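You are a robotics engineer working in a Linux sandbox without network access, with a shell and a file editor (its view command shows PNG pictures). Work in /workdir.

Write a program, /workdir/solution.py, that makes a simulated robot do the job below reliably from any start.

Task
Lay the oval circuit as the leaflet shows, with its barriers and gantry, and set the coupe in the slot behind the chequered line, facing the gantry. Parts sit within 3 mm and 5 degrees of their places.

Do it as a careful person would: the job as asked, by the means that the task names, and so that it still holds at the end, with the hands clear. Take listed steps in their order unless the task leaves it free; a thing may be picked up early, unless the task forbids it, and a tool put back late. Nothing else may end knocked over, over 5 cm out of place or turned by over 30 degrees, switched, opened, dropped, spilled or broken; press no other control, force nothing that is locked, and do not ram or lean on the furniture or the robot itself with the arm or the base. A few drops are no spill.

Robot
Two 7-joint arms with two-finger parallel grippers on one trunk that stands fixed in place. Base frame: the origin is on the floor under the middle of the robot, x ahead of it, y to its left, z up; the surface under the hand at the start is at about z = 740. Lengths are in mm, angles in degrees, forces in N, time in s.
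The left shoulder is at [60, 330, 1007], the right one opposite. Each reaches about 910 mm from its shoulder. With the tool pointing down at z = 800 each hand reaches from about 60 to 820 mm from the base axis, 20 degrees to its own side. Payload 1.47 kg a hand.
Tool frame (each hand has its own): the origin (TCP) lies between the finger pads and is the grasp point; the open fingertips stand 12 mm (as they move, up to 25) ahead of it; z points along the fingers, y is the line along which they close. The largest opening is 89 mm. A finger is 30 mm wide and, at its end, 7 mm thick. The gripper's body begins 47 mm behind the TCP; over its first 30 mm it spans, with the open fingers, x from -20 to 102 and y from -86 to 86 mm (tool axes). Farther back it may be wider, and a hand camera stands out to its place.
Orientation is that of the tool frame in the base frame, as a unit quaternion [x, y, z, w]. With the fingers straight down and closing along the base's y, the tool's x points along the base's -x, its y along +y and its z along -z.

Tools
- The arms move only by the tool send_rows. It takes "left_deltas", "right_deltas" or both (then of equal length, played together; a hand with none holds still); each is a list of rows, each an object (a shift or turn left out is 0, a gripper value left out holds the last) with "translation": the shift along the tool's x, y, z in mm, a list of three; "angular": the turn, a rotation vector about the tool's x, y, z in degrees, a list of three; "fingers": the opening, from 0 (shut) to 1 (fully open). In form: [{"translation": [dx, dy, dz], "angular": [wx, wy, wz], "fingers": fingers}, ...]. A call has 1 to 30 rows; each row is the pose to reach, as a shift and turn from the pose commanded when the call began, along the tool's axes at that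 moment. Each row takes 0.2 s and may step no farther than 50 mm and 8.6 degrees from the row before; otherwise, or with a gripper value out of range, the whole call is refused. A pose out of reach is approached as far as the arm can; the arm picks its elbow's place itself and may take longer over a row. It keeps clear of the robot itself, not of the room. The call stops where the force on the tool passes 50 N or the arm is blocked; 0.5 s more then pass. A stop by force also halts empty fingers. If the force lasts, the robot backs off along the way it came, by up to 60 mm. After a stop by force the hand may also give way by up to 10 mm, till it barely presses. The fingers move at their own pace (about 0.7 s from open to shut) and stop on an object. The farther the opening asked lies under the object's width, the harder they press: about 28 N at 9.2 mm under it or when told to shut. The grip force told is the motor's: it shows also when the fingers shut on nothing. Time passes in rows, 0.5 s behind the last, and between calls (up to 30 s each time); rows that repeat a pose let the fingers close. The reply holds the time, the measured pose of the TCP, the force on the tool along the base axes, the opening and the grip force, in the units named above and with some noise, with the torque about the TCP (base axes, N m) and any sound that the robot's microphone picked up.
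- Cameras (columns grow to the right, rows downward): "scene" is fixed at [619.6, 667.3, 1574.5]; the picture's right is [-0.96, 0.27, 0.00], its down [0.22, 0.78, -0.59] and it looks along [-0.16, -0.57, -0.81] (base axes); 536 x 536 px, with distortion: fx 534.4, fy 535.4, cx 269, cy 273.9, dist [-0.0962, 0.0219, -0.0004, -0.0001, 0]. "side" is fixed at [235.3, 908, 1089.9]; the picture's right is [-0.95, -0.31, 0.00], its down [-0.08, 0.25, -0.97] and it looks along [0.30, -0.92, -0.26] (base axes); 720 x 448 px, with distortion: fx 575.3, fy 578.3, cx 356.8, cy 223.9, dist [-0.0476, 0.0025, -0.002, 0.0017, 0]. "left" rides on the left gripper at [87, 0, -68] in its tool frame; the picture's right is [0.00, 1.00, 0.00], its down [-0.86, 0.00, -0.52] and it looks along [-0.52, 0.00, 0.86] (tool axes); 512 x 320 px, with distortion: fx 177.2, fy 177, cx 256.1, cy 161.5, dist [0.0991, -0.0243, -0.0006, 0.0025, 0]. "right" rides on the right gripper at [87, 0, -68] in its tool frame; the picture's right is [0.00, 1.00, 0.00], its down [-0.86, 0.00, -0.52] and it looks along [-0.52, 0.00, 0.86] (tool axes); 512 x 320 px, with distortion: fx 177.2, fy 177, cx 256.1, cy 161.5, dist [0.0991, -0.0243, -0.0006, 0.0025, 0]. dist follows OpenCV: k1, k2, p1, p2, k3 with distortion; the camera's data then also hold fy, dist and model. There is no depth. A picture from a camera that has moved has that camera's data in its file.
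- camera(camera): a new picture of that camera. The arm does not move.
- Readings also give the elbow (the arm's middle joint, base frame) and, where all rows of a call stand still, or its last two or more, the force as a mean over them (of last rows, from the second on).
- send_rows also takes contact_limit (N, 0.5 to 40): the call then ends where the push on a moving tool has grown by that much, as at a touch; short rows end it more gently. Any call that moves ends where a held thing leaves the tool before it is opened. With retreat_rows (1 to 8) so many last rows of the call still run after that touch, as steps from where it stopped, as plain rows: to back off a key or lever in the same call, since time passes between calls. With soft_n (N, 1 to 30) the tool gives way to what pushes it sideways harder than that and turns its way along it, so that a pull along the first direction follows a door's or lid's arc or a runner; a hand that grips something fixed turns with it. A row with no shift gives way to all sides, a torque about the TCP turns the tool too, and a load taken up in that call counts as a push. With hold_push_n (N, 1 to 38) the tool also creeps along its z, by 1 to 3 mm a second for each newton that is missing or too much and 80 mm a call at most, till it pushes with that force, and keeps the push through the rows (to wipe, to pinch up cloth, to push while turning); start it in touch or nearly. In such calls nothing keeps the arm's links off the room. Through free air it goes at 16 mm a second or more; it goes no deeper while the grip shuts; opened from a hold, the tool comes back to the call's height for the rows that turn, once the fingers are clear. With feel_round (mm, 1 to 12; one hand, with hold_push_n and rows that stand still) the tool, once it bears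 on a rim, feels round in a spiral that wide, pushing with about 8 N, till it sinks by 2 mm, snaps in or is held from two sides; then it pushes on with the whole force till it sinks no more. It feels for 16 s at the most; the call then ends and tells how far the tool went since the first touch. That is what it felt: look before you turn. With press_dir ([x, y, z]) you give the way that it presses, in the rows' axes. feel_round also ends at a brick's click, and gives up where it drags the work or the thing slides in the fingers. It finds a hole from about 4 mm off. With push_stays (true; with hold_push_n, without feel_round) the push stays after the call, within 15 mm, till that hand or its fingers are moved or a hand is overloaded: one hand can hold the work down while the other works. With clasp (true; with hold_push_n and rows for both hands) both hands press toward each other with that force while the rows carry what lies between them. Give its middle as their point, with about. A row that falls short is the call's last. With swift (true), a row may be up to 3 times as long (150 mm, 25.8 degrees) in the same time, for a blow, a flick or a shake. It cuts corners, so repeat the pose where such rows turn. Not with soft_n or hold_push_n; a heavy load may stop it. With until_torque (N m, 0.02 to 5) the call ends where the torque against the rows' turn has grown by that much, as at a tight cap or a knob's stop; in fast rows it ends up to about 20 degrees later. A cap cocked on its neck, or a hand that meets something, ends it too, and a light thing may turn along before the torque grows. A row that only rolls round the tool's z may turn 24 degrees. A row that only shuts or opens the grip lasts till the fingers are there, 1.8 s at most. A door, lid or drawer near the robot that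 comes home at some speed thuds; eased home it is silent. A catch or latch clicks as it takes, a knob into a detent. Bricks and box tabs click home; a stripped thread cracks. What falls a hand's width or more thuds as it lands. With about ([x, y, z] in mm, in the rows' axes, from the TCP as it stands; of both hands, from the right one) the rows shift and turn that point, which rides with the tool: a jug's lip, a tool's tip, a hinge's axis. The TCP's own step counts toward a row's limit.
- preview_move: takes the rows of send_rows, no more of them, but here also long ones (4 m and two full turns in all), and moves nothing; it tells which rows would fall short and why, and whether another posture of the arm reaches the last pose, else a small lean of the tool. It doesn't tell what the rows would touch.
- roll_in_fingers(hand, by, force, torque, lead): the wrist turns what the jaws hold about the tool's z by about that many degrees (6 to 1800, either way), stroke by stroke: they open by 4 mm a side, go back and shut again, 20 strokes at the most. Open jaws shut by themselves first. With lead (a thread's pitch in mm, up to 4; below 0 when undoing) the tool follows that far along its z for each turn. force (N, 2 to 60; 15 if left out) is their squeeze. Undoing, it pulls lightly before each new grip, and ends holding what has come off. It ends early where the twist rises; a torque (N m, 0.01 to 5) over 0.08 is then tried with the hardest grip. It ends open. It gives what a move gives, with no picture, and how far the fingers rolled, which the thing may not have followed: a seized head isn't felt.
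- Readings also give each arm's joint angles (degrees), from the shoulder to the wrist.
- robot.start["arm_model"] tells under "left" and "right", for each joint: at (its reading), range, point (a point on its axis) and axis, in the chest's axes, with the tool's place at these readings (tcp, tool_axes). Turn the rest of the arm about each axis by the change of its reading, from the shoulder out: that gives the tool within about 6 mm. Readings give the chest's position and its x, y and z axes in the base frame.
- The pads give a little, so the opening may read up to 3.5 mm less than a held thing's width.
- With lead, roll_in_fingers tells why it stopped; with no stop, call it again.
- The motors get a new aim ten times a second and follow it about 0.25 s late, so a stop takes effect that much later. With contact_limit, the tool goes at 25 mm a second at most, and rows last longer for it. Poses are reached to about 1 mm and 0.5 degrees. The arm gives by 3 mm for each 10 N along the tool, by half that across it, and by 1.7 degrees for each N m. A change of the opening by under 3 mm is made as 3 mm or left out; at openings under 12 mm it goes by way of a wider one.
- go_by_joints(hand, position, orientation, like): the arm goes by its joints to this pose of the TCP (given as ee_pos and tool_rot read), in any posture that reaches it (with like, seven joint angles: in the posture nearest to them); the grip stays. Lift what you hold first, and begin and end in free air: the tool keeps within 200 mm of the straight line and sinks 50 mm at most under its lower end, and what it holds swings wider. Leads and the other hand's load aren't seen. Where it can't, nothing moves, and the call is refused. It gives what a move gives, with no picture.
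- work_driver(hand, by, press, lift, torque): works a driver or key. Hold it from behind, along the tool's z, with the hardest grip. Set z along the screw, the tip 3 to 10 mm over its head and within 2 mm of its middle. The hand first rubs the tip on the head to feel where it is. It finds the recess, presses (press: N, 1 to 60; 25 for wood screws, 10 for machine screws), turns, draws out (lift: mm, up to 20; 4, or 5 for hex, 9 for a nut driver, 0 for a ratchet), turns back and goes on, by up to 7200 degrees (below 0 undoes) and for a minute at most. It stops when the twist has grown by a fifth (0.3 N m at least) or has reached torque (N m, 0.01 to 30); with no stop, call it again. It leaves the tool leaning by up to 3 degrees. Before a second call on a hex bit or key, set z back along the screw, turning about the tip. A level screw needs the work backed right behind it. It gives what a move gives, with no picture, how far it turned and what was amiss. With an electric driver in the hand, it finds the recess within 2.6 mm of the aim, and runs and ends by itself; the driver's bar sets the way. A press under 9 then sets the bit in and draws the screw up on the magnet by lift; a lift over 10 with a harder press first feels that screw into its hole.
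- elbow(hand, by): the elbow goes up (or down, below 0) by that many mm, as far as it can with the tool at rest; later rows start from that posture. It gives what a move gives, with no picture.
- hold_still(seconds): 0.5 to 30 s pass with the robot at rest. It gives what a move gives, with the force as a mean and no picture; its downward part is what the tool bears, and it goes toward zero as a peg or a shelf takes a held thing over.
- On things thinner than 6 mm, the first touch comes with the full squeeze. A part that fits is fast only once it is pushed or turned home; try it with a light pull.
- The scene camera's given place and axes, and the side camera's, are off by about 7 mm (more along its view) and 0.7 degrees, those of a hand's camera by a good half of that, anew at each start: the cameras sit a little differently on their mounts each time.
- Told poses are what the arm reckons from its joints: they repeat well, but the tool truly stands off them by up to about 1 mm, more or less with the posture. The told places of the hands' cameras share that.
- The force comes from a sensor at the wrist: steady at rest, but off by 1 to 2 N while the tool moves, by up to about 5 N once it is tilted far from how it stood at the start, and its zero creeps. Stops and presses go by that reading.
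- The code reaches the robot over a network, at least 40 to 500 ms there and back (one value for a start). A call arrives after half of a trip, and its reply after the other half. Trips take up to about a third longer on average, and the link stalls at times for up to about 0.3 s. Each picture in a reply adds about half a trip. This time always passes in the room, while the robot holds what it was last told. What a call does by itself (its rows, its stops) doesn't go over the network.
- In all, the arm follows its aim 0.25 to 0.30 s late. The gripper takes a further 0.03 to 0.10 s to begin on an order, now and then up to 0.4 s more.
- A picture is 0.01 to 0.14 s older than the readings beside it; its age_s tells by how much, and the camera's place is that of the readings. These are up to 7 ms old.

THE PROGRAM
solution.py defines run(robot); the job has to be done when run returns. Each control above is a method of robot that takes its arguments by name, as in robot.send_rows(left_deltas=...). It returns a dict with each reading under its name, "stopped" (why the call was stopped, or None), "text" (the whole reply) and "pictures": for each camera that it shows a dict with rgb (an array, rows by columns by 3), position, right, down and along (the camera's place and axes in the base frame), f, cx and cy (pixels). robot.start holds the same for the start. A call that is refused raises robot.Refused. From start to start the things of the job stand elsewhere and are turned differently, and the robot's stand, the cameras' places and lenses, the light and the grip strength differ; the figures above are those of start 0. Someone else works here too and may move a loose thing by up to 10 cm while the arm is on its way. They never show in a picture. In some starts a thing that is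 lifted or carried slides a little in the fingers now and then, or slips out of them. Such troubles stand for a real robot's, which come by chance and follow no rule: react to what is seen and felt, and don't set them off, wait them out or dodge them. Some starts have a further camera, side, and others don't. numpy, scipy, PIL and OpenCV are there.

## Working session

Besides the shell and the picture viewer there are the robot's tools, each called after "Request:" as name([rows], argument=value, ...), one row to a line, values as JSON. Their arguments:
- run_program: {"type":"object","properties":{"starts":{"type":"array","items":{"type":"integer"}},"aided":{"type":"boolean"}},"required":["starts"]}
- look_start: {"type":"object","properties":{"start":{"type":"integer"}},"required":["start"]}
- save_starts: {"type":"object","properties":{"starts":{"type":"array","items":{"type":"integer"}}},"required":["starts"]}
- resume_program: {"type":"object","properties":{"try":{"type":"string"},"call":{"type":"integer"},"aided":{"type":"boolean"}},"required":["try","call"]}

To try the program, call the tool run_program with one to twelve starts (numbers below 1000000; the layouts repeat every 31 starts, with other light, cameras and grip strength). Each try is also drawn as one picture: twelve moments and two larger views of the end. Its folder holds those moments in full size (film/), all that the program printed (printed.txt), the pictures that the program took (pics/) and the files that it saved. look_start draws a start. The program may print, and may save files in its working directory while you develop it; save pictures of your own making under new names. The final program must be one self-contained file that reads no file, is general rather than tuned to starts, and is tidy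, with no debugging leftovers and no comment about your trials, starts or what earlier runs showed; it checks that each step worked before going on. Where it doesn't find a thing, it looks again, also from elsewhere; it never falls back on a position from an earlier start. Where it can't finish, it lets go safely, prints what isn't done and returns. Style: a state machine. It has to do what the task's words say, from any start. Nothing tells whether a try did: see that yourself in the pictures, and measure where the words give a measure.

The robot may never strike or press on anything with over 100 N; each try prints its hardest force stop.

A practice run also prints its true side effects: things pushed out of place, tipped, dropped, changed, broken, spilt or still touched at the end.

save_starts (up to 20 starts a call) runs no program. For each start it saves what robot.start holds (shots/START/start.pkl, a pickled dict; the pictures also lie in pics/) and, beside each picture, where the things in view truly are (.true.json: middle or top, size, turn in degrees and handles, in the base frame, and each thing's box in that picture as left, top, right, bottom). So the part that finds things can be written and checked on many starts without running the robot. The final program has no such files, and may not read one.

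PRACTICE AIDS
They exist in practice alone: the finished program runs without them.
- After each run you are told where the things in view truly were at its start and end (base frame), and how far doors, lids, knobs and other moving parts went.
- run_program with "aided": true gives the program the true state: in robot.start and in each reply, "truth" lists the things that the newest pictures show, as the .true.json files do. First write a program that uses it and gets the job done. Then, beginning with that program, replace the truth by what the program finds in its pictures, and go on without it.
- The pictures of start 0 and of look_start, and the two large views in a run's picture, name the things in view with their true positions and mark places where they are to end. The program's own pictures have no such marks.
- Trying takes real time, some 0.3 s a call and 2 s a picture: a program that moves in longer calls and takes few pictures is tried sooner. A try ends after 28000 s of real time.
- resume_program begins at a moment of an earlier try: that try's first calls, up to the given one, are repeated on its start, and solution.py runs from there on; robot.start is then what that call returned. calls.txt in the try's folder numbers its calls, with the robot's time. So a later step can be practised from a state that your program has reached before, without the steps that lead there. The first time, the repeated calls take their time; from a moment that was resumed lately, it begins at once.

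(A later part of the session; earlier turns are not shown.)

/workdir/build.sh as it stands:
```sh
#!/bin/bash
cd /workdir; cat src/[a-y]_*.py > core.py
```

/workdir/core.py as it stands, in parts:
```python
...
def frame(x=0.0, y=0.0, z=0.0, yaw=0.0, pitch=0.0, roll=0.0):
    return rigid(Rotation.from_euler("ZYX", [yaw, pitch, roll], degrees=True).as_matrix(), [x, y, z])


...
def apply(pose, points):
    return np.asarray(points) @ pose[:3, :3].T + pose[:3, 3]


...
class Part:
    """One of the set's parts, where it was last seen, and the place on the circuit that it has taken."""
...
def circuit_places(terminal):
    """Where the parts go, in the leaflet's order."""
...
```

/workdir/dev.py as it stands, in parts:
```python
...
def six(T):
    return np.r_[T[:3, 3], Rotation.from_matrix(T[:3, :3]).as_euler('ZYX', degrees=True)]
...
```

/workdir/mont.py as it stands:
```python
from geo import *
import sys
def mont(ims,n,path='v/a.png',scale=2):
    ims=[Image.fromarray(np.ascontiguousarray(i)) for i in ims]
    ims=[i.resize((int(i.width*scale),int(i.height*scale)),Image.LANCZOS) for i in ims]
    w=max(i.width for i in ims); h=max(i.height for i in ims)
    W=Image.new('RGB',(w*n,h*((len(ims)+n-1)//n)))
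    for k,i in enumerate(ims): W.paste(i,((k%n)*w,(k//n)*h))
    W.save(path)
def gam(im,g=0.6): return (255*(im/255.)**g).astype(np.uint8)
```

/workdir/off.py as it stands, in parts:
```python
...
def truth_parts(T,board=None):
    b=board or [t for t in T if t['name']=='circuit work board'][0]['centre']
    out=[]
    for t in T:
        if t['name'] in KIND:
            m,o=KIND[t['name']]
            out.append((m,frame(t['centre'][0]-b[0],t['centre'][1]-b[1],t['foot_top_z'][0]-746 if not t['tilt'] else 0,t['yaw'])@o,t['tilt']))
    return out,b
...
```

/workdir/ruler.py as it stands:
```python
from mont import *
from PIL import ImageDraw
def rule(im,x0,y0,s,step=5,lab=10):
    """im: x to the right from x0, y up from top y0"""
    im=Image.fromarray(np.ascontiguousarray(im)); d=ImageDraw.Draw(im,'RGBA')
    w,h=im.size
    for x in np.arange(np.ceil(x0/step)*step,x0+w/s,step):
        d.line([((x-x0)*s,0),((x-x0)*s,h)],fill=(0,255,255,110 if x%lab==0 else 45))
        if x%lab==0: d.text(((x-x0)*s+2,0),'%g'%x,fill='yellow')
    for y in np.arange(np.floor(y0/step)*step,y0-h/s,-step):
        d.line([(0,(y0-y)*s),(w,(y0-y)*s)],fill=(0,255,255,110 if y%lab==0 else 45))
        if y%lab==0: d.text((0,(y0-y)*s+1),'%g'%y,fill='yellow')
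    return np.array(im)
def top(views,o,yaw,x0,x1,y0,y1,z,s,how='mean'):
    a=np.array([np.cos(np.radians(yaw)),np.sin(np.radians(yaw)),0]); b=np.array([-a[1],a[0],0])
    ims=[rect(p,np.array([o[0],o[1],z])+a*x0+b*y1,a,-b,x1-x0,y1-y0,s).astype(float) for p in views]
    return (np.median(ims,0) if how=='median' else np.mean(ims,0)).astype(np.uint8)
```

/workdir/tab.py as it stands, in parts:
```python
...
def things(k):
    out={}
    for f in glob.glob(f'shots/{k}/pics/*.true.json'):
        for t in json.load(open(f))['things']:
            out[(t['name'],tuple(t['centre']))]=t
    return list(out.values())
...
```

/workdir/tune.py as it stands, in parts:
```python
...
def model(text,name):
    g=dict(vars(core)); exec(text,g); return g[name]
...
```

View /workdir/runs/012_start2/film.png

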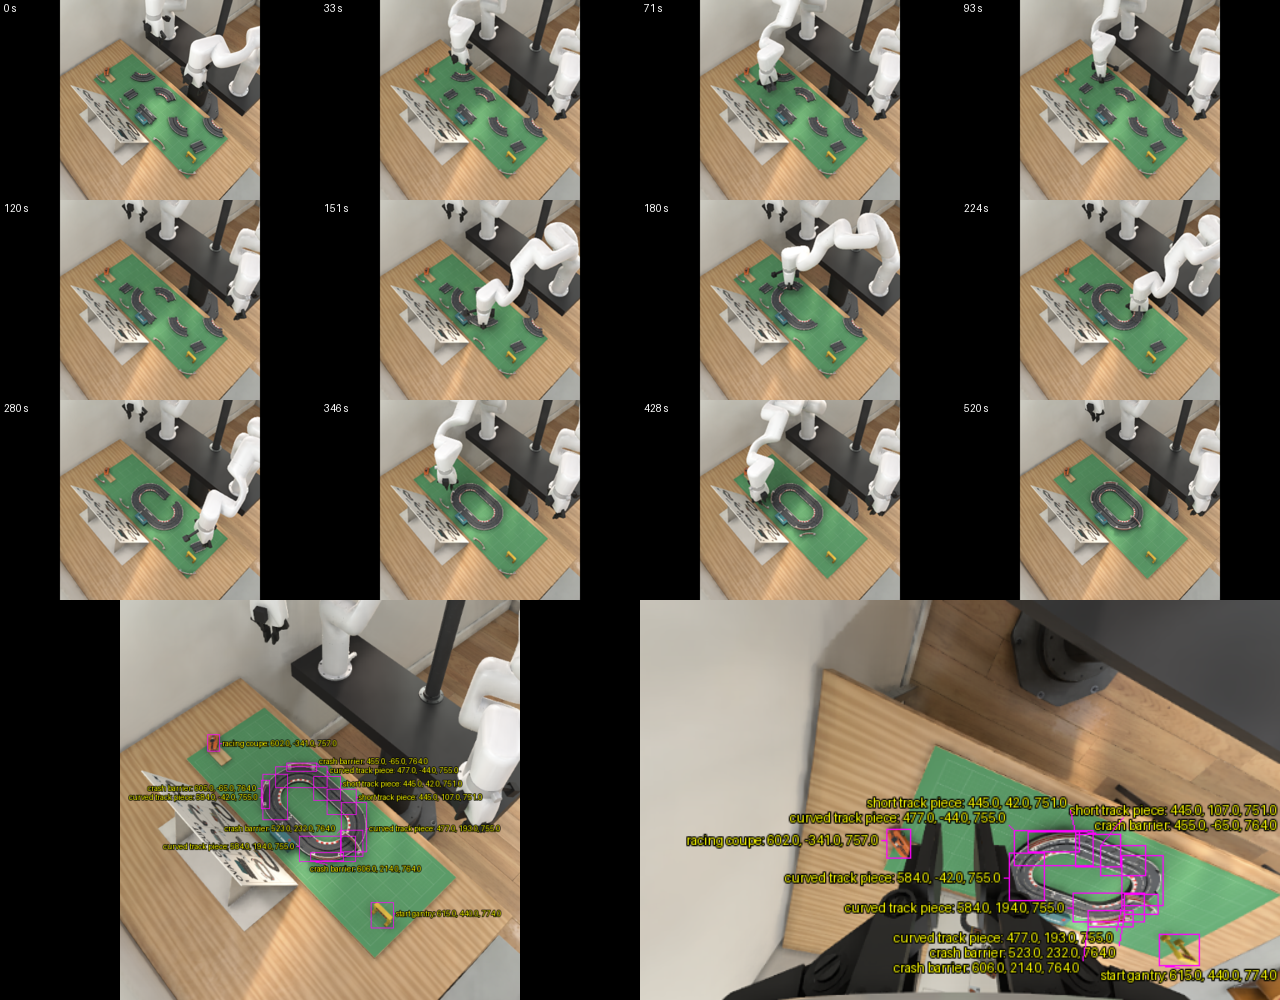

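```bash
cd /workdir && python - <<'E'
import pickle, numpy as np
st, log = pickle.load(open('runs/012_start2/log.pkl','rb'))
for n in (67,229,241,308):
    for i in range(n-3,n+1):
        name,kw,r = log[i]
        if name=='camera': print(i+1,name); continue
        print(i+1,name,len(kw.get('left_deltas',[])),{k:r[k] for k in r if k.startswith('left') and k not in('left_joint angles','left_elbow','left_tool_rot')}, r['t'], r['stopped'])
    print(log[n-1][2]['text'][:900]); print()
E
sed -n '225,231p' runs/012_start2/calls.txt | cut -c1-200
```

```text
65 send_rows 1 {'left_ee_pos': [542.4, 258.6, 770.6], 'left_force': [-0.4, -0.2, 0.3], 'left_mean force': [-0.43, -0.14, 0.46], 'left_moment': [0.04, -0.1, 0.0], 'left_opening': 57.1, 'left_gripper_force': 27.9, "left joints allow a turn about the tool's z of": [130.0, -300.0]} 132.8 None
66 camera
67 send_rows 15 {'left_ee_pos': [544.3, 255.4, 807.6], 'left_force': [-0.4, 0.0, 0.2], 'left_moment': [0.0, -0.06, 0.01], 'left_opening': 46.0, 'left_gripper_force': 0.1, "left joints allow a turn about the tool's z of": [100.0, -300.0]} 135.1 stopped in row 6 (left hand): the held thing left the tool; the commanded pose is now the measured one
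68 send_rows 1 {'left_ee_pos': [544.7, 255.4, 807.6], 'left_force': [-0.5, -0.2, 0.2], 'left_mean force': [-0.52, -0.15, 0.13], 'left_moment': [0.04, -0.08, 0.01], 'left_opening': 88.8, 'left_gripper_force': 0.1, "left joints allow a turn about the tool's z of": [100.0, -300.0]} 136.4 None
t: 135.1
left_ee_pos: [544.3, 255.4, 807.6]
left_tool_rot: [-0.707, 0.708, -0.005, 0.002]
left_force: [-0.4, 0.0, 0.2]
left_moment: [0.0, -0.06, 0.01]
left_opening: 46.0
left_gripper_force: 0.1
left_joint angles: [8.3, 17.1, 0.4, 124.0, 0.0, 38.3, -81.3]
left_elbow: [194.9, 309.8, 1271.9]
right_ee_pos: [330.4, -329.7, 1049.9]
right_tool_rot: [-0.216, 0.976, -0.001, 0.0]
right_force: [-0.2, 0.0, 0.2]
right_moment: [0.0, -0.02, 0.01]
right_opening: 71.6
right_gripper_force: 0.1
right_joint angles: [-0.9, -41.5, 0.7, 138.5, 0.4, 83.1, 154.6]
right_elbow: [-95.0, -327.1, 1260.9]
left joints allow a turn about the tool's z of: [100.0, -300.0]
chest position: [-0.1, 0.1, 1007.0]
chest axes: [[1.0, 0.0, 0.0], [0.0, 1.0, -0.0001], [0.0, 0.0001, 1.0]]
stopped in row 6 (left hand): the held thing left the tool; the commanded pose is now the measured one

227 send_rows 1 {'left_ee_pos': [674.5, 264.7, 773.8], 'left_force': [-0.2, 0.0, -0.1], 'left_mean force': [-0.2, 0.1, -0.37], 'left_moment': [0.01, -0.03, 0.0], 'left_opening': 3.6, 'left_gripper_force': 25.0, "left joints allow a turn about the tool's z of": [120.0, -290.0]} 360.5 None
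228 camera
229 send_rows 22 {'left_ee_pos': [671.7, 263.7, 809.0], 'left_force': [-0.6, 0.2, -0.4], 'left_moment': [-0.02, -0.09, 0.0], 'left_opening': 0.0, 'left_gripper_force': 22.4, "left joints allow a turn about the tool's z of": [120.0, -280.0]} 362.6 stopped in row 6 (left hand): the held thing left the tool; the commanded pose is now the measured one
230 send_rows 1 {'left_ee_pos': [672.1, 263.6, 809.4], 'left_force': [-0.2, 0.0, -0.2], 'left_mean force': [-0.2, 0.03, -0.25], 'left_moment': [0.01, -0.04, 0.0], 'left_opening': 88.8, 'left_gripper_force': 0.1, "left joints allow a turn about the tool's z of": [120.0, -280.0]} 364.3 None
t: 362.6
left_ee_pos: [671.7, 263.7, 809.0]
left_tool_rot: [0.731, -0.683, 0.005, -0.003]
left_force: [-0.6, 0.2, -0.4]
left_moment: [-0.02, -0.09, 0.0]
left_opening: 0.0
left_gripper_force: 22.4
left_joint angles: [5.6, 37.5, 0.7, 90.9, -0.5, 50.8, -79.6]
left_elbow: [279.0, 307.9, 1206.9]
right_ee_pos: [330.1, -330.2, 1050.3]
right_tool_rot: [-0.217, 0.976, 0.0, 0.002]
right_force: [-0.2, -0.1, 0.3]
right_moment: [0.01, -0.05, 0.0]
right_opening: 16.8
right_gripper_force: 0.1
right_joint angles: [-0.6, -41.8, 0.3, 138.6, 0.3, 83.0, 154.5]
right_elbow: [-96.1, -328.2, 1260.2]
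left joints allow a turn about the tool's z of: [120.0, -280.0]
chest position: [-0.2, -0.0, 1007.0]
chest axes: [[1.0, 0.0, 0.0001], [0.0, 1.0, 0.0], [-0.0001, 0.0, 1.0]]
stopped in row 6 (left hand): the held thing left the tool; the commanded pose is now the measured one

239 send_rows 1 {'left_ee_pos': [672.4, 261.8, 773.7], 'left_force': [-0.3, 0.0, -0.3], 'left_mean force': [-0.15, 0.0, -0.12], 'left_moment': [0.0, -0.05, 0.0], 'left_opening': 3.6, 'left_gripper_force': 25.3, "left joints allow a turn about the tool's z of": [120.0, -290.0]} 375.0 None
240 camera
241 send_rows 22 {'left_ee_pos': [594.4, 248.5, 809.5], 'left_force': [0.0, -0.2, -0.1], 'left_moment': [0.03, -0.02, -0.01], 'left_opening': 0.0, 'left_gripper_force': 22.7, "left joints allow a turn about the tool's z of": [200.0, -220.0]} 380.3 stopped in row 20 (left hand): the held thing left the tool; the commanded pose is now the measured one
242 send_rows 1 {'left_ee_pos': [594.4, 248.6, 809.6], 'left_force': [-0.1, 0.1, -0.2], 'left_mean force': [-0.09, 0.06, -0.27], 'left_moment': [-0.01, -0.02, 0.0], 'left_opening': 88.8, 'left_gripper_force': 0.0, "left joints allow a turn about the tool's z of": [200.0, -220.0]} 381.9 None
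t: 380.3
left_ee_pos: [594.4, 248.5, 809.5]
left_tool_rot: [0.985, -0.174, 0.008, 0.001]
left_force: [0.0, -0.2, -0.1]
left_moment: [0.03, -0.02, -0.01]
left_opening: 0.0
left_gripper_force: 22.7
left_joint angles: [19.7, 25.1, -11.9, 112.0, 7.5, 42.7, -16.5]
left_elbow: [225.0, 282.1, 1249.9]
right_ee_pos: [330.2, -330.2, 1050.2]
right_tool_rot: [-0.217, 0.976, 0.0, 0.002]
right_force: [0.0, -0.3, 0.1]
right_moment: [0.04, -0.02, 0.01]
right_opening: 16.8
right_gripper_force: 0.1
right_joint angles: [-0.6, -41.8, 0.3, 138.6, 0.3, 83.0, 154.5]
right_elbow: [-96.1, -328.2, 1260.2]
left joints allow a turn about the tool's z of: [200.0, -220.0]
chest position: [-0.1, -0.0, 1007.0]
chest axes: [[1.0, 0.0, 0.0], [0.0, 1.0, 0.0], [0.0, 0.0, 1.0]]
stopped in row 20 (left hand): the held thing left the tool; the commanded pose is now the measured one

306 send_rows 1 {'left_ee_pos': [610.1, 252.5, 774.4], 'left_force': [0.0, -0.2, -0.2], 'left_mean force': [0.1, 0.0, -0.13], 'left_moment': [0.03, 0.0, 0.0], 'left_opening': 3.6, 'left_gripper_force': 25.9, "left joints allow a turn about the tool's z of": [180.0, -240.0]} 485.0 None
307 camera
308 send_rows 22 {'left_ee_pos': [490.5, 227.7, 813.3], 'left_force': [0.1, 0.1, -0.4], 'left_moment': [-0.01, 0.0, -0.01], 'left_opening': 0.0, 'left_gripper_force': 23.1, "left joints allow a turn about the tool's z of": [80.0, -270.0]} 489.9 stopped in row 18 (left hand): the held thing left the tool; the commanded pose is now the measured one
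309 send_rows 1 {'left_ee_pos': [490.5, 227.7, 813.3], 'left_force': [0.2, 0.1, -0.3], 'left_mean force': [0.17, 0.04, -0.17], 'left_moment': [0.0, 0.03, 0.0], 'left_opening': 88.8, 'left_gripper_force': 0.1, "left joints allow a turn about the tool's z of": [80.0, -270.0]} 491.9 None
t: 489.9
left_ee_pos: [490.5, 227.7, 813.3]
left_tool_rot: [-0.569, 0.822, -0.001, 0.003]
left_force: [0.1, 0.1, -0.4]
left_moment: [-0.01, 0.0, -0.01]
left_opening: 0.0
left_gripper_force: 23.1
left_joint angles: [-2.3, 9.5, 15.7, 134.2, -4.6, 36.5, -93.8]
left_elbow: [159.0, 320.0, 1288.0]
right_ee_pos: [329.8, -329.9, 1050.1]
right_tool_rot: [-0.216, 0.976, 0.001, 0.0]
right_force: [-0.3, -0.2, 0.3]
right_moment: [0.03, -0.05, -0.01]
right_opening: 16.8
right_gripper_force: 0.1
right_joint angles: [-0.9, -41.5, 0.6, 138.4, 0.5, 83.2, 154.5]
right_elbow: [-95.0, -327.0, 1261.1]
left joints allow a turn about the tool's z of: [80.0, -270.0]
chest position: [-0.1, -0.0, 1007.0]
chest axes: [[1.0, 0.0, 0.0], [0.0, 1.0, 0.0], [0.0, 0.0, 1.0]]
stopped in row 18 (left hand): the held thing left the tool; the commanded pose is now the measured one

225 357.2 s send_rows
226 359.0 s send_rows
227 360.5 s send_rows
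228 360.7 s camera
229 362.6 s send_rows
230 364.3 s send_rows
231 365.7 s send_rows
```

```bash
cd /workdir && cat off.py dv.py tab.py p1.py d1.py; ls shots | tr '\n' ' '
```

```text
import pickle,sys,glob,time
from dv import *
from tab import things
KIND={'curved track piece':(CURVE,frame(-1.2,-9.5)),'short track piece':(SHORT,frame()),'crash barrier':(BARRIER,frame(0,-7.7)),'start gantry':(GANTRY,frame()),'racing coupe':(COUPE,frame()),'terminal track':(TERMINAL,frame(0,-16.8))}
def truth_parts(T,board=None):
    b=board or [t for t in T if t['name']=='circuit work board'][0]['centre']
    out=[]
    for t in T:
        if t['name'] in KIND:
            m,o=KIND[t['name']]
            out.append((m,frame(t['centre'][0]-b[0],t['centre'][1]-b[1],t['foot_top_z'][0]-746 if not t['tilt'] else 0,t['yaw'])@o,t['tilt']))
    return out,b
class Replay:
    class Refused(Exception): pass
    def __init__(s,f):
        s.start,s.log=pickle.load(open(f,'rb'))
def replay_survey(f):
    R=Replay(f)
    arms=[Arm(R,n) for n in('left','right')]
    mat=find_mat([View(p) for p in R.start['pictures'].values()], frame(560, 0, MAT_HEIGHT), 240, range(-12, 13, 3))
    for a in arms:a.mat=mat
    views=[]
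    for name,kw,r in R.log:
        if not isinstance(r,dict): continue
        if name=='camera':
            a=arms[kw['camera']=='right']; R.camera=lambda camera:r
            v=a.picture()
            if not views:
                shift=find_mat([v],np.eye(4),45,[0]); v.pose=inverse(shift)@v.pose
            v.doubt=locate_camera(v,(8.0,1.5),(14,8,4,2,1.5,1.5))
            views.append(v); calibrate(arms,views)
            for a in arms: a.calibrated=False
        else:
            for a in arms:
                if a.name+'_ee_pos' in r: a.note(r)
    return arms,views
if __name__=='__main__':
  out={}
  for f in sorted(glob.glob('runs/008_start*/log.pkl')):
    k=int(f.split('start')[1].split('/')[0]); t=time.time()
    arms,views=replay_survey(f)
    res=np.array([step_between(arms[0].mat @ v.pose, v.told @ inverse(v.arm.told_mount) @ v.arm.mount) for v in views])
    print(k,'doubt',np.array([v.doubt for v in views]),'mat',arms[0].mat[:2,3]-truth_parts(things(k))[1][:2],round(yaw_of(arms[0].mat),2),'res',abs(res).max(0),round(time.time()-t,1))
    for v in views: v.arm=v.arm.name
    out[k]=views
  pickle.dump(out,open('survey.pkl','wb'))
import pickle,time
from core import *
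from mont import mont,gam
np.set_printoptions(precision=2,suppress=True,linewidth=170)
def V(p,b):
    v=View(p); v.pose=frame(-b[0],-b[1],-746)@v.told
    g=v.image.reshape(-1,3); m=(g[:,1]>1.2*g[:,0])&(g[:,1]>1.2*g[:,2])&(g[:,1]>40)
    v.image*=MAT_COLOUR/np.median(g[m],0)
    return v
def six(T): 
    e=Rotation.from_matrix(T[:3,:3]).as_euler('ZYX',degrees=True); return np.r_[T[:3,3],e]
def showfit(model,pose,views,path='v/a.png',px=600,soft=0):
    ims=[]
    for v in views:
        s=[]; r=compare(model,pose,v,soft,show=s)
        if not r: continue
        im,dr,used,err,col=s[0]; e=np.zeros_like(im); e[used]=err*2; k=px/max(im.shape[1],im.shape[0]*1.3)
        for a in (im,dr,e+128): ims.append(cv2.resize(gam(np.clip(a,0,255),.8) if a is im or a is dr else np.uint8(np.clip(a,0,255)),None,fx=k,fy=k,interpolation=cv2.INTER_CUBIC))
        print('match %.3f'%r.match,{int(a):b.round().tolist() for a,b in col.items()})
    mont(ims,3,path,1)
import json,glob,pickle,sys
import numpy as np
def things(k):
    out={}
    for f in glob.glob(f'shots/{k}/pics/*.true.json'):
        for t in json.load(open(f))['things']:
            out[(t['name'],tuple(t['centre']))]=t
    return list(out.values())
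if __name__=='__main__':
  for k in list(range(33))+[62,93,124]:
    T=things(k)
    s=pickle.load(open(f'shots/{k}/start.pkl','rb'))
    b=[t for t in T if t['name'].startswith('circuit')][0]
    tt=[t for t in T if t['name'].startswith('term')]
    print(k,len(T),'board',b['centre'],b['yaw'],'term',[(t['centre'],t['yaw']) for t in tt],len(s['pictures']), [ (t['name'][:7],t['tilt']) for t in T if t['tilt']], sorted(set(t['name'] for t in T)-{'curved track piece','crash barrier','short track piece','start gantry','racing coupe','circuit work board','terminal track'}))
from off import *
import core
def sim(k,rng=None,verbose=True):
    R=type('R',(),{})(); R.start=pickle.load(open(f'shots/{k}/start.pkl','rb'))
    arms=[Arm(R,n) for n in('left','right')]
    T,b=truth_parts(things(k))
    for a in arms: a.mat=frame(b[0],b[1],746)
    parts=[Part(m,P) for m,P,t in T]
    for p in parts:
        if p.model is COUPE: p.pose[2,3]+=3
    if not any(p.model is TERMINAL for p in parts): parts.append(Part(TERMINAL,frame(75,0,0,-90)))
    term=[p for p in parts if p.model is TERMINAL][0]
    places=circuit_places(term.pose); out=[]; t=time.time()
    for i,pl in enumerate(places):
        if not any(p.model is pl.model and p.place is None for p in parts): out.append('MISSING'); continue
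        for tries in range(6):
            plan=plan_step(arms,parts,pl,places[i:],lambda p:0)
            if plan is None: out.append('FAIL:'+pl.name); break
            lean=tilt_of(plan.grip.tool@DOWN)
            out.append('%s%s%s%s'%(plan.arm.name[0].upper(),plan.part.model.name[:2],'' if plan.place else '>',('%d'%round(lean)) if lean>1 else '')+('t' if plan.opening-plan.grip.width<10 else '')+('/' if plan.grip.entry is not plan.grip.tool else '')+('o' if plan.grip.effort-(lean/12)**2>0.1 else ''))
            plan.part.pose=plan.target; plan.part.place=plan.place
            if plan.place: break
        else: out.append('LOOP')
    print(k,b[:2],' '.join(out),round(time.time()-t,1),flush=True)
if __name__=='__main__':
    for k in (range(31) if len(sys.argv)<2 else map(int,sys.argv[1].split(','))): sim(k)
from off import *
import core
core.six=six; core.DEBUG=len(sys.argv)>2
S=pickle.load(open('survey.pkl','rb'))
for k in (S if len(sys.argv)<2 else map(int,sys.argv[1].split(','))):
    views=S[k]; T,b=truth_parts(things(k)); known=[]; t=time.time()
    for m,n in ((TERMINAL,1),(CURVE,4),(SHORT,2),(COUPE,1),(GANTRY,1),(BARRIER,4)):
        known+=search(m,n,views,known)
    msg=[]
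    for m,P,tilt in T:
        c=[p for p in known if p.model is m]
        p=min(c,key=lambda p:np.linalg.norm(p.pose[:2,3]-P[:2,3])) if c else None
        if p is None: msg.append(m.name+' none'); continue
        d=np.linalg.norm(p.pose[:2,3]-P[:2,3]); dy=wrap(yaw_of(p.pose)-yaw_of(P))
        if m in(SHORT,GANTRY): dy=(dy+90)%180-90
        if m is GANTRY: dy=abs(dy)%90 if abs(dy)<45 else 90-abs(dy)
        if d>2 or abs(dy)>2 or abs(tilt_of(p.pose)-tilt)>2: msg.append('%s d%.1f y%.1f t%.1f/%d z%.1f'%(m.name,d,dy,tilt_of(p.pose),tilt,p.pose[2,3]))
    print(k,len(known),len(T),round(time.time()-t,1),msg)
0 1 10 11 12 124 13 14 15 16 17 18 19 2 20 21 22 23 24 25 26 27 28 29 3 30 31 32 33 34 35 4 5 6 62 63 7 8 9 93 
```

```bash
cd /workdir && grep -h "load" runs/01[012]_*/trace.txt | awk '{print}' | cut -c1-100 | sort -k10 | awk '{print $NF, $0}' | sort -n | tail -12; python - <<'E'
from tab import *
import json,glob
for f in sorted(glob.glob('shots/2/pics/*scene*.true.json')):
    d=json.load(open(f)); 
    for t in (d if isinstance(d,list) else d.get('things',d)): print(t)
E
```

```text
0.54617655]     load 0.9 704 [-1.69620685 -0.00772065  3.48322183 -0.31380954  0.10533574  0.54617655]
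0.55     load 0.86 16154 [0.24 0.08 0.67 -0.07 -0.07 -0.13] px 0.55
0.76     load 0.91 691 [-1.69 -0.16 2.57 -0.10 0.77 0.31] px 0.76
0.78     load 0.75 860 [-1.53 -0.39 2.11 -0.28 0.61 -0.02] px 0.78
0.79     load 0.85 625 [-0.15 0.08 -1.09 -0.18 -0.68 -0.01] px 0.79
0.87     load 0.83 848 [-0.82 -0.36 1.69 -0.56 -0.17 -0.13] px 0.87
1.04     load 0.75 839 [-0.58 -0.35 1.53 -0.08 -0.65 -0.36] px 1.04
1.13     load 0.75 833 [-0.80 -0.27 1.94 -0.11 -0.29 0.09] px 1.13
1.19     load 0.79 865 [-1.49 -0.36 2.56 -0.46 0.11 0.03] px 1.19
1.21     load 0.82 842 [-1.21 -0.32 2.32 -0.17 -0.19 -0.06] px 1.21
1.52     load 0.84 839 [-0.73 -0.39 2.22 -0.04 -0.77 -0.12] px 1.52
1.69     load 0.89 850 [-1.49 -0.42 3.07 -0.28 -0.40 -0.07] px 1.69
{'name': 'curved track piece', 'centre': [453.0, -147.0, 755.0], 'size': [161.0, 73.0, 18.0], 'yaw': 134.0, 'tilt': 0, 'foot_top_z': [746.0, 764.0], 'box': [188, 192, 255, 220]}
{'name': 'crash barrier', 'centre': [669.0, -67.0, 754.0], 'size': [94.0, 17.0, 16.0], 'yaw': 89.0, 'tilt': 0, 'foot_top_z': [746.0, 762.0], 'box': [159, 263, 186, 293]}
{'name': 'curved track piece', 'centre': [387.0, 399.0, 755.0], 'size': [161.0, 73.0, 18.0], 'yaw': 87.0, 'tilt': 0, 'foot_top_z': [746.0, 764.0], 'box': [382, 314, 440, 369]}
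{'name': 'crash barrier', 'centre': [681.0, 265.0, 754.0], 'size': [94.0, 17.0, 16.0], 'yaw': -90.0, 'tilt': 0, 'foot_top_z': [746.0, 762.0], 'box': [250, 368, 282, 402]}
{'name': 'curved track piece', 'centre': [441.0, 47.0, 755.0], 'size': [161.0, 73.0, 18.0], 'yaw': -78.0, 'tilt': 0, 'foot_top_z': [746.0, 764.0], 'box': [251, 233, 311, 275]}
{'name': 'crash barrier', 'centre': [669.0, -322.0, 754.0], 'size': [94.0, 17.0, 16.0], 'yaw': 91.0, 'tilt': 0, 'foot_top_z': [746.0, 762.0], 'box': [96, 197, 121, 224]}
{'name': 'curved track piece', 'centre': [532.0, 260.0, 755.0], 'size': [161.0, 73.0, 18.0], 'yaw': 87.0, 'tilt': 0, 'foot_top_z': [746.0, 764.0], 'box': [290, 312, 344, 368]}
{'name': 'crash barrier', 'centre': [682.0, 480.0, 754.0], 'size': [94.0, 17.0, 16.0], 'yaw': 127.0, 'tilt': 0, 'foot_top_z': [746.0, 762.0], 'box': [317, 453, 366, 468]}
{'name': 'short track piece', 'centre': [538.0, 422.0, 751.0], 'size': [79.0, 56.0, 10.0], 'yaw': -19.0, 'tilt': 0, 'foot_top_z': [746.0, 756.0], 'box': [347, 375, 393, 412]}
{'name': 'short track piece', 'centre': [596.0, -93.0, 751.0], 'size': [79.0, 56.0, 10.0], 'yaw': 174.0, 'tilt': 0, 'foot_top_z': [746.0, 756.0], 'box': [170, 237, 210, 270]}
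{'name': 'start gantry', 'centre': [615.0, 440.0, 774.0], 'size': [20.0, 57.0, 56.0], 'yaw': 0.0, 'tilt': 0, 'foot_top_z': [746.0, 802.0], 'box': [336, 405, 366, 439]}
{'name': 'racing coupe', 'centre': [602.0, -341.0, 757.0], 'size': [71.0, 33.0, 22.0], 'yaw': 50.0, 'tilt': 14, 'foot_top_z': [737.0, 777.0], 'box': [117, 180, 133, 202]}
{'name': 'circuit work board', 'centre': [540.0, 75.0, 745.0], 'size': [860.0, 330.0, 11.0], 'yaw': -90.0, 'tilt': 0, 'foot_top_z': [740.0, 751.0], 'box': [89, 145, 451, 479]}
{'name': 'terminal track', 'centre': [632.0, 75.0, 758.0], 'size': [144.0, 90.0, 24.0], 'yaw': -90.0, 'tilt': 0, 'foot_top_z': [746.0, 770.0], 'box': [200, 278, 260, 339]}
```

```bash
cd /workdir && python - <<'E'
from tab import *
for k in list(range(36))+[62,63,93,124]:
    T=things(k); b=[t for t in T if t['name'].startswith('circuit')][0]['centre']
    c=[t for t in T if 'coupe' in t['name']]
    print(k,[(np.subtract(t['centre'],[b[0],b[1],746]).tolist(),t['yaw'],t['tilt']) for t in c], [(t['name'],t['tilt']) for t in T if t['tilt'] and 'coupe' not in t['name']])
E
python - <<'E'
import sys; sys.path.insert(0,'/workdir')
import os; os.chdir('/workdir')
import pickle; print(list(pickle.load(open('survey.pkl','rb')).keys()))
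E
```

```text
0 [([75.0, -366.0, 13.0], -90.0, 0)] [('crash barrier', 14)]
1 [([62.0, -324.0, 12.0], -116.0, 8)] []
2 [([62.0, -416.0, 11.0], 50.0, 14)] []
3 [([75.0, -355.0, 15.0], -130.0, 3)] []
4 [([75.0, -366.0, 13.0], -90.0, 0)] []
5 [([75.0, -366.0, 13.0], -90.0, 0)] []
6 [([75.0, -366.0, 13.0], -90.0, 0)] []
7 [([75.0, -366.0, 13.0], -90.0, 0)] []
8 [([75.0, -366.0, 13.0], -90.0, 0)] [('crash barrier', 15)]
9 [([75.0, -366.0, 13.0], -90.0, 0)] []
10 [([57.0, -414.0, 11.0], -106.0, 8)] []
11 [([75.0, -366.0, 13.0], -90.0, 0)] []
12 [([81.0, -353.0, 13.0], 6.0, 0)] []
13 [([75.0, -366.0, 13.0], -90.0, 0)] []
14 [([75.0, -366.0, 13.0], -90.0, 0)] []
15 [([75.0, -366.0, 13.0], -90.0, 0)] []
16 [([90.0, -427.0, 8.0], 62.0, 14)] []
17 [([75.0, -366.0, 13.0], -90.0, 0)] [('curved track piece', 5)]
18 [([72.0, -329.0, 13.0], -144.0, 5)] []
19 [([75.0, -366.0, 13.0], -90.0, 0)] []
20 [([75.0, -366.0, 13.0], -90.0, 0)] [('crash barrier', 14)]
21 [([75.0, -366.0, 13.0], -90.0, 0)] []
22 [([75.0, -366.0, 13.0], -90.0, 0)] []
23 [([75.0, -366.0, 13.0], -90.0, 0)] []
24 [([75.0, -366.0, 13.0], -90.0, 0)] []
25 [([75.0, -366.0, 13.0], -90.0, 0)] []
26 [([61.0, -347.0, 13.0], 88.0, 5)] []
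27 [([68.0, -350.0, 13.0], -175.0, 2)] []
28 [([75.0, -366.0, 13.0], -90.0, 0)] [('crash barrier', 15)]
29 [([73.0, -384.0, 13.0], -96.0, 0)] [('crash barrier', 14)]
30 [([76.0, -302.0, 11.0], 22.0, 9)] []
31 [([75.0, -366.0, 13.0], -90.0, 0)] [('crash barrier', 14)]
32 [([62.0, -324.0, 12.0], -116.0, 8)] []
33 [([62.0, -415.0, 11.0], 50.0, 14)] []
34 [([75.0, -355.0, 15.0], -130.0, 3)] []
35 [([75.0, -366.0, 13.0], -90.0, 0)] []
62 [([-213.0, -301.0, 13.0], -90.0, 0)] [('crash barrier', 14)]
63 [([62.0, -324.0, 12.0], -116.0, 8)] []
93 [([75.0, -366.0, 13.0], -90.0, 0)] [('crash barrier', 14)]
124 [([75.0, -366.0, 13.0], -90.0, 0)] [('crash barrier', 14)]
[0, 10, 13, 14, 17, 23, 24, 26, 29, 30, 4, 7]
```

```bash
cd /workdir && ./build.sh && (python p1.py 15,17,27 2>&1 | cut -c1-250)
```

```text
15 [590.0, -75.0] Rcu Lcu Rcu Lcu Rsh FAIL:left short straight Rba Lba10 Rba Lba10 Lga20 Rco8 2.9
17 [640.0, 125.0] Rsh> Rcu10 Lsh> Lcu Rcu Lcu Rsh Lsh Rba12/o Lba/o Lba10 FAIL:near left barrier Lga10 Rco> Lco8 7.1
27 [590.0, -25.0] Rsh> Rcu Lsh> Lcu Rcu Lcu Lsh Rsh Rba Lba Rba Lba30to Lga10 Rco8 9.9
```

```bash
cd /workdir && python - <<'E'
from tab import *
for k in (0,62,93):
    print(k)
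    for t in sorted(things(k),key=lambda t:(t['name'],t['centre'])): print('  ',t['name'],t['centre'],t['yaw'],t['tilt'],t['foot_top_z'])
E
```

```text
0
   circuit work board [540.0, 25.0, 745.0] -90.0 0 [740.0, 751.0]
   crash barrier [680.0, 215.0, 754.0] -90.0 0 [746.0, 762.0]
   crash barrier [680.0, 360.0, 754.0] -90.0 0 [746.0, 762.0]
   crash barrier [681.0, -165.0, 754.0] -90.0 0 [746.0, 762.0]
   crash barrier [695.0, -318.0, 753.0] 170.0 14 [740.0, 767.0]
   curved track piece [390.0, 299.0, 755.0] 94.0 0 [746.0, 764.0]
   curved track piece [425.0, -291.0, 755.0] -90.0 0 [746.0, 764.0]
   curved track piece [521.0, -291.0, 755.0] -90.0 0 [746.0, 764.0]
   curved track piece [521.0, 339.0, 755.0] -90.0 0 [746.0, 764.0]
   racing coupe [615.0, -341.0, 759.0] -90.0 0 [748.0, 770.0]
   short track piece [427.0, -110.0, 751.0] -50.0 0 [746.0, 756.0]
   short track piece [453.0, 152.0, 751.0] 112.0 0 [746.0, 756.0]
   start gantry [615.0, 390.0, 774.0] 0.0 0 [746.0, 802.0]
   terminal track [632.0, 25.0, 758.0] -90.0 0 [746.0, 770.0]
62
   circuit leaflet [828.0, -40.0, 873.0] -88.0 0 [740.0, 1005.0]
   circuit work board [540.0, 25.0, 745.0] -90.0 0 [740.0, 751.0]
   crash barrier [680.0, 215.0, 754.0] -90.0 0 [746.0, 762.0]
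   crash barrier [680.0, 360.0, 754.0] -90.0 0 [746.0, 762.0]
   crash barrier [681.0, -165.0, 754.0] -90.0 0 [746.0, 762.0]
   crash barrier [695.0, -318.0, 753.0] 170.0 14 [740.0, 767.0]
   curved track piece [390.0, 299.0, 755.0] 94.0 0 [746.0, 764.0]
   curved track piece [425.0, -291.0, 755.0] -90.0 0 [746.0, 764.0]
   curved track piece [521.0, -291.0, 755.0] -90.0 0 [746.0, 764.0]
   curved track piece [521.0, 339.0, 755.0] -90.0 0 [746.0, 764.0]
   racing coupe [615.0, -341.0, 759.0] -90.0 0 [748.0, 770.0]
   short track piece [427.0, -110.0, 751.0] -50.0 0 [746.0, 756.0]
   short track piece [453.0, 152.0, 751.0] 112.0 0 [746.0, 756.0]
   start gantry [615.0, 390.0, 774.0] 0.0 0 [746.0, 802.0]
   terminal track [632.0, 25.0, 758.0] -90.0 0 [746.0, 770.0]
93
   circuit leaflet [828.0, -41.0, 873.0] -88.0 0 [740.0, 1005.0]
   circuit work board [540.0, 25.0, 745.0] -90.0 0 [740.0, 751.0]
   crash barrier [681.0, -165.0, 754.0] -90.0 0 [746.0, 762.0]
   crash barrier [681.0, 215.0, 754.0] -90.0 0 [746.0, 762.0]
   crash barrier [681.0, 360.0, 754.0] -90.0 0 [746.0, 762.0]
   crash barrier [695.0, -319.0, 753.0] 170.0 14 [740.0, 767.0]
   curved track piece [390.0, 299.0, 755.0] 93.0 0 [746.0, 764.0]
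   curved track piece [425.0, -291.0, 755.0] -90.0 0 [746.0, 764.0]
   curved track piece [521.0, -291.0, 755.0] -90.0 0 [746.0, 764.0]
   curved track piece [521.0, 339.0, 755.0] -90.0 0 [746.0, 764.0]
   racing coupe [615.0, -341.0, 759.0] -90.0 0 [748.0, 770.0]
   short track piece [427.0, -110.0, 751.0] -50.0 0 [746.0, 756.0]
   short track piece [453.0, 152.0, 751.0] 112.0 0 [746.0, 756.0]
   start gantry [615.0, 390.0, 774.0] 0.0 0 [746.0, 802.0]
   terminal track [632.0, 25.0, 758.0] -90.0 0 [746.0, 770.0]
```

```bash
cd /workdir && cat > p2.py <<'E'
from off import *
def draw(parts,places,path,extra=()):
    im=np.full((620,1300,3),255,np.uint8)
    def px(p): return np.int32(np.c_[650-p[:,1]*1.3,330-p[:,0]*1.3])
    cv2.polylines(im,[px(np.array([[165,430],[165,-430],[-165,-430],[-165,430]]))],True,(0,160,0))
    for pl in places:
        for q in px(apply(pl.pose,pl.model.cloud)): cv2.circle(im,tuple(q),0,(255,200,200))
    for p in parts:
        for q in px(p.cloud): cv2.circle(im,tuple(q),0,(0,0,0) if p.place is None else (0,0,200))
    for e in extra:
        for q in px(e): cv2.circle(im,tuple(q),1,(255,0,255))
    cv2.imwrite(path,im)
if __name__=='__main__':
  ims=[]
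  for k in map(int,sys.argv[1].split(',')):
    T,b=truth_parts(things(k)); parts=[Part(m,P) for m,P,t in T]
    print(k,b,[(p.model.name[:4],six(p.pose)[[0,1,3]].round().tolist()) for p in parts])
    draw(parts,circuit_places(frame(75,0,0,-90)),'v/a.png'); ims.append(cv2.imread('v/a.png'))
  cv2.imwrite('v/a.png',np.vstack(ims))
E
python p2.py 15,17
```

```text
15 [590.0, -75.0, 745.0] [('curv', [-124.0, -315.0, -90.0]), ('barr', [115.0, -145.0, -133.0]), ('curv', [-144.0, 387.0, -90.0]), ('barr', [132.0, 153.0, -90.0]), ('curv', [-116.0, -54.0, -158.0]), ('barr', [131.0, -408.0, -58.0]), ('curv', [-66.0, 186.0, 133.0]), ('barr', [142.0, 403.0, -157.0]), ('shor', [159.0, 297.0, -99.0]), ('shor', [-16.0, -354.0, -163.0]), ('gant', [75.0, 365.0, 0.0]), ('coup', [75.0, -366.0, -90.0]), ('term', [75.0, -0.0, -90.0])]
17 [640.0, 125.0, 745.0] [('curv', [-135.0, -204.0, 101.0]), ('barr', [152.0, -245.0, -162.0]), ('curv', [-159.0, 300.0, -78.0]), ('barr', [132.0, 190.0, -90.0]), ('curv', [-89.0, -426.0, -128.0]), ('barr', [146.0, -398.0, 83.0]), ('curv', [-28.0, 315.0, -90.0]), ('barr', [126.0, 346.0, -64.0]), ('shor', [69.0, 141.0, 23.0]), ('shor', [54.0, -152.0, 123.0]), ('gant', [75.0, 365.0, 0.0]), ('coup', [75.0, -366.0, -90.0]), ('term', [75.0, -0.0, -90.0])]
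```

View /workdir/v/a.png

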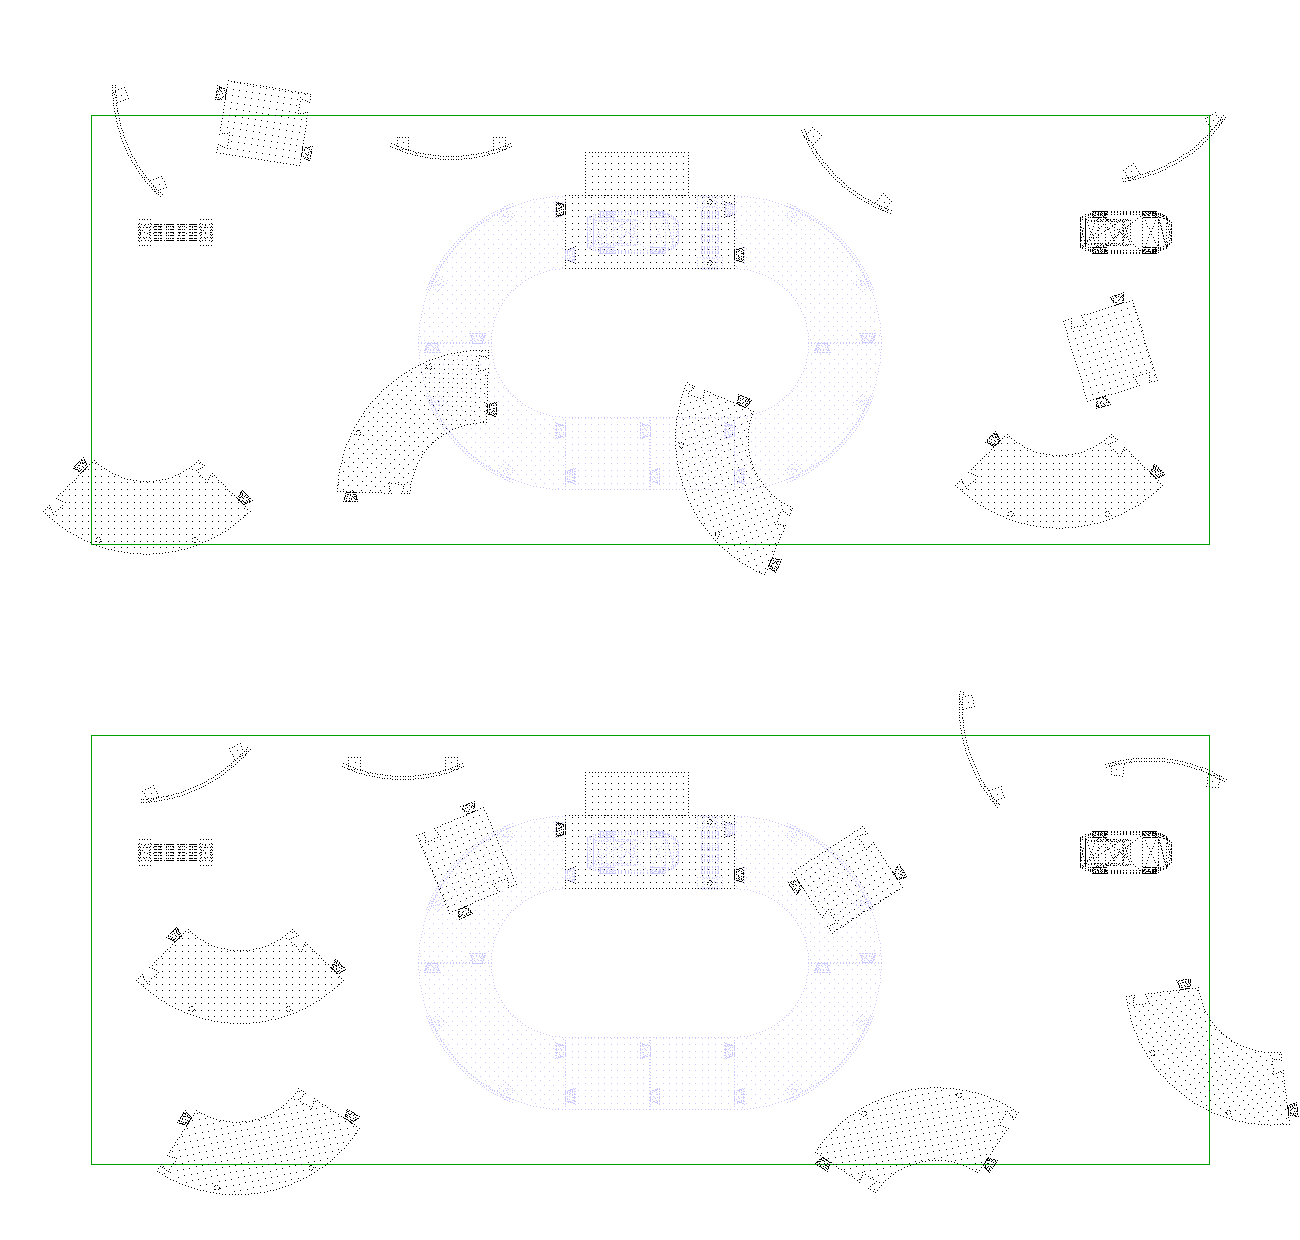

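```bash
cd /workdir && python - <<'E'
from tab import *
for k in list(range(36))+[62,63,93,124]:
    T=things(k); b=[t for t in T if 'board' in t['name']][0]['centre']
    c=[t for t in T if 'leaf' in t['name']]
    print(k,b[:2],[(np.subtract(t['centre'],[b[0],b[1],746]).tolist(),t['size'],t['yaw']) for t in c][:1])
E
cat leaf.py | head -40
```

```text
0 [540.0, 25.0] []
1 [590.0, -25.0] []
2 [540.0, 75.0] []
3 [540.0, -75.0] []
4 [590.0, 25.0] []
5 [490.0, 75.0] [([294.0, 50.0, 127.0], [420.0, 193.0, 265.0], -86.0)]
6 [490.0, -25.0] [([300.0, -18.0, 127.0], [420.0, 193.0, 265.0], -88.0)]
7 [540.0, 75.0] []
8 [590.0, 75.0] []
9 [590.0, 75.0] []
10 [640.0, 125.0] []
11 [490.0, 25.0] [([302.0, 44.0, 127.0], [420.0, 193.0, 265.0], -85.0)]
12 [590.0, 125.0] []
13 [590.0, 75.0] []
14 [540.0, 75.0] [([304.0, -20.0, 127.0], [420.0, 193.0, 265.0], -84.0)]
15 [590.0, -75.0] []
16 [540.0, -75.0] [([306.0, 74.0, 127.0], [420.0, 193.0, 265.0], -90.0)]
17 [640.0, 125.0] []
18 [490.0, -25.0] [([301.0, 34.0, 127.0], [420.0, 193.0, 265.0], -96.0)]
19 [590.0, -25.0] []
20 [490.0, 75.0] [([299.0, 9.0, 127.0], [420.0, 193.0, 265.0], -93.0)]
21 [590.0, 75.0] []
22 [590.0, -75.0] []
23 [640.0, -75.0] []
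24 [640.0, 75.0] []
25 [490.0, -25.0] [([305.0, -5.0, 127.0], [420.0, 193.0, 265.0], -83.0)]
26 [590.0, 125.0] [([316.0, -34.0, 127.0], [420.0, 193.0, 265.0], -98.0)]
27 [590.0, -25.0] []
28 [590.0, 25.0] []
29 [540.0, 125.0] [([284.0, 19.0, 127.0], [420.0, 193.0, 265.0], -93.0)]
30 [540.0, 75.0] [([280.0, -92.0, 127.0], [420.0, 193.0, 265.0], -92.0)]
31 [540.0, 25.0] [([288.0, -66.0, 127.0], [420.0, 193.0, 265.0], -88.0)]
32 [590.0, -25.0] []
33 [540.0, 75.0] [([274.0, -64.0, 127.0], [420.0, 193.0, 265.0], -90.0)]
34 [540.0, -75.0] []
35 [590.0, 25.0] []
62 [540.0, 25.0] [([288.0, -65.0, 127.0], [420.0, 193.0, 265.0], -88.0)]
63 [590.0, -25.0] []
93 [540.0, 25.0] [([288.0, -66.0, 127.0], [420.0, 193.0, 265.0], -88.0)]
124 [540.0, 25.0] [([288.0, -66.0, 127.0], [420.0, 193.0, 265.0], -88.0)]
from mont import *
from ruler import rule
from scipy.optimize import least_squares
from scipy.ndimage import map_coordinates
S=pickle.load(open('runs/005_start5/shots.pkl','rb'))
def nrm(p,uv):
    K=np.array([[p['f'],0,p['cx']],[0,p['fy'],p['cy']],[0,0,1]])
    return cv2.undistortPointsIter(np.asarray(uv,float).reshape(-1,1,2),K,np.asarray(p['dist'],float),None,None,(3,50,1e-9)).reshape(-1,2)
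def pix(p,n):
    q=dict(p,position=[0,0,0],right=[1,0,0],down=[0,1,0],along=[0,0,1])
    return project(q,np.concatenate([n,np.ones_like(n[...,:1])],-1))
def ring(R):
    P=[];N=[]
    for a in np.radians(np.arange(-90,91,4)):
        for s in (1,-1):
            n=np.array([s*np.cos(a),np.sin(a)]); P.append([s*65,-85]+R*n);N.append(n)
    for x in np.arange(-60,61,6):
        P.append([x,-85-R]);N.append([0,-1])
        if R<60: P.append([x,-85+R]);N.append([0,1])
    return np.array(P),np.array(N)
out=[]
for k,box in ((7,(695-614,838-614,846-768,932-768)),(8,(1474-1228,1606-1228,850-768,936-768))):
    p=S[k]; l,r,t,b=np.array(box)/1.2
    src=np.array([[178,-85],[-178,-85],[0,-198],[0,28]],np.float32)
    dst=nrm(p,[[l,(t+b)/2],[r,(t+b)/2],[(l+r)/2,t],[(l+r)/2,b]]).astype(np.float32)
    H=cv2.getPerspectiveTransform(src,dst); g=p['rgb'].astype(float).mean(2)
    def ap(H,P): q=np.concatenate([P,np.ones_like(P[...,:1])],-1)@H.T; return q[...,:2]/q[...,2:]
    for rng in (25,15,10,8,8):
        A=[];B=[];Ns=[]
        for R,sg in ((113,1),(57,-1)):
            P,N=ring(R); s=np.arange(-rng,rng+.1,.25)
            uv=pix(p,ap(H,P[:,None]+s[None,:,None]*N[:,None]*sg)); v=map_coordinates(g,[uv[...,1],uv[...,0]],order=3)
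            d=v[:,8:]-v[:,:-8]; j=d.argmax(1); A+=list(P);B+=list(ap(H,P+s[j+4][:,None]*N*sg));Ns+=list(N)
        A,B,Ns=map(np.array,(A,B,Ns)); out_=np.arange(len(A))<len(ring(113)[0])
        def f(h):
            HH=H@(np.eye(3)+np.append(h[:8],0).reshape(3,3)*[[1,1,100],[1,1,100],[.01,.01,1]])
            return ((ap(np.linalg.inv(HH),B)-A)*Ns).sum(1)-np.where(out_,h[8],h[9])
        o=least_squares(f,np.zeros(10),loss='cauchy',f_scale=1); h=o.x
        H=H@(np.eye(3)+np.append(h[:8],0).reshape(3,3)*[[1,1,100],[1,1,100],[.01,.01,1]])
        print(np.round(h,3),np.median(abs(o.fun)))
```

```bash
cd /workdir && python - <<'E'
from off import *
import glob
ims=[]
for k in (15,17):
    for c in ('scene','left','right'):
        f=glob.glob(f'shots/{k}/pics/*{c}.png')[0]; im=cv2.imread(f); ims.append(cv2.resize(im,None,fx=480/im.shape[0],fy=480/im.shape[0]))
cv2.imwrite('v/a.png',np.vstack([np.hstack(ims[:3]),np.hstack(ims[3:])]))
E
```

```text
(no output)
```

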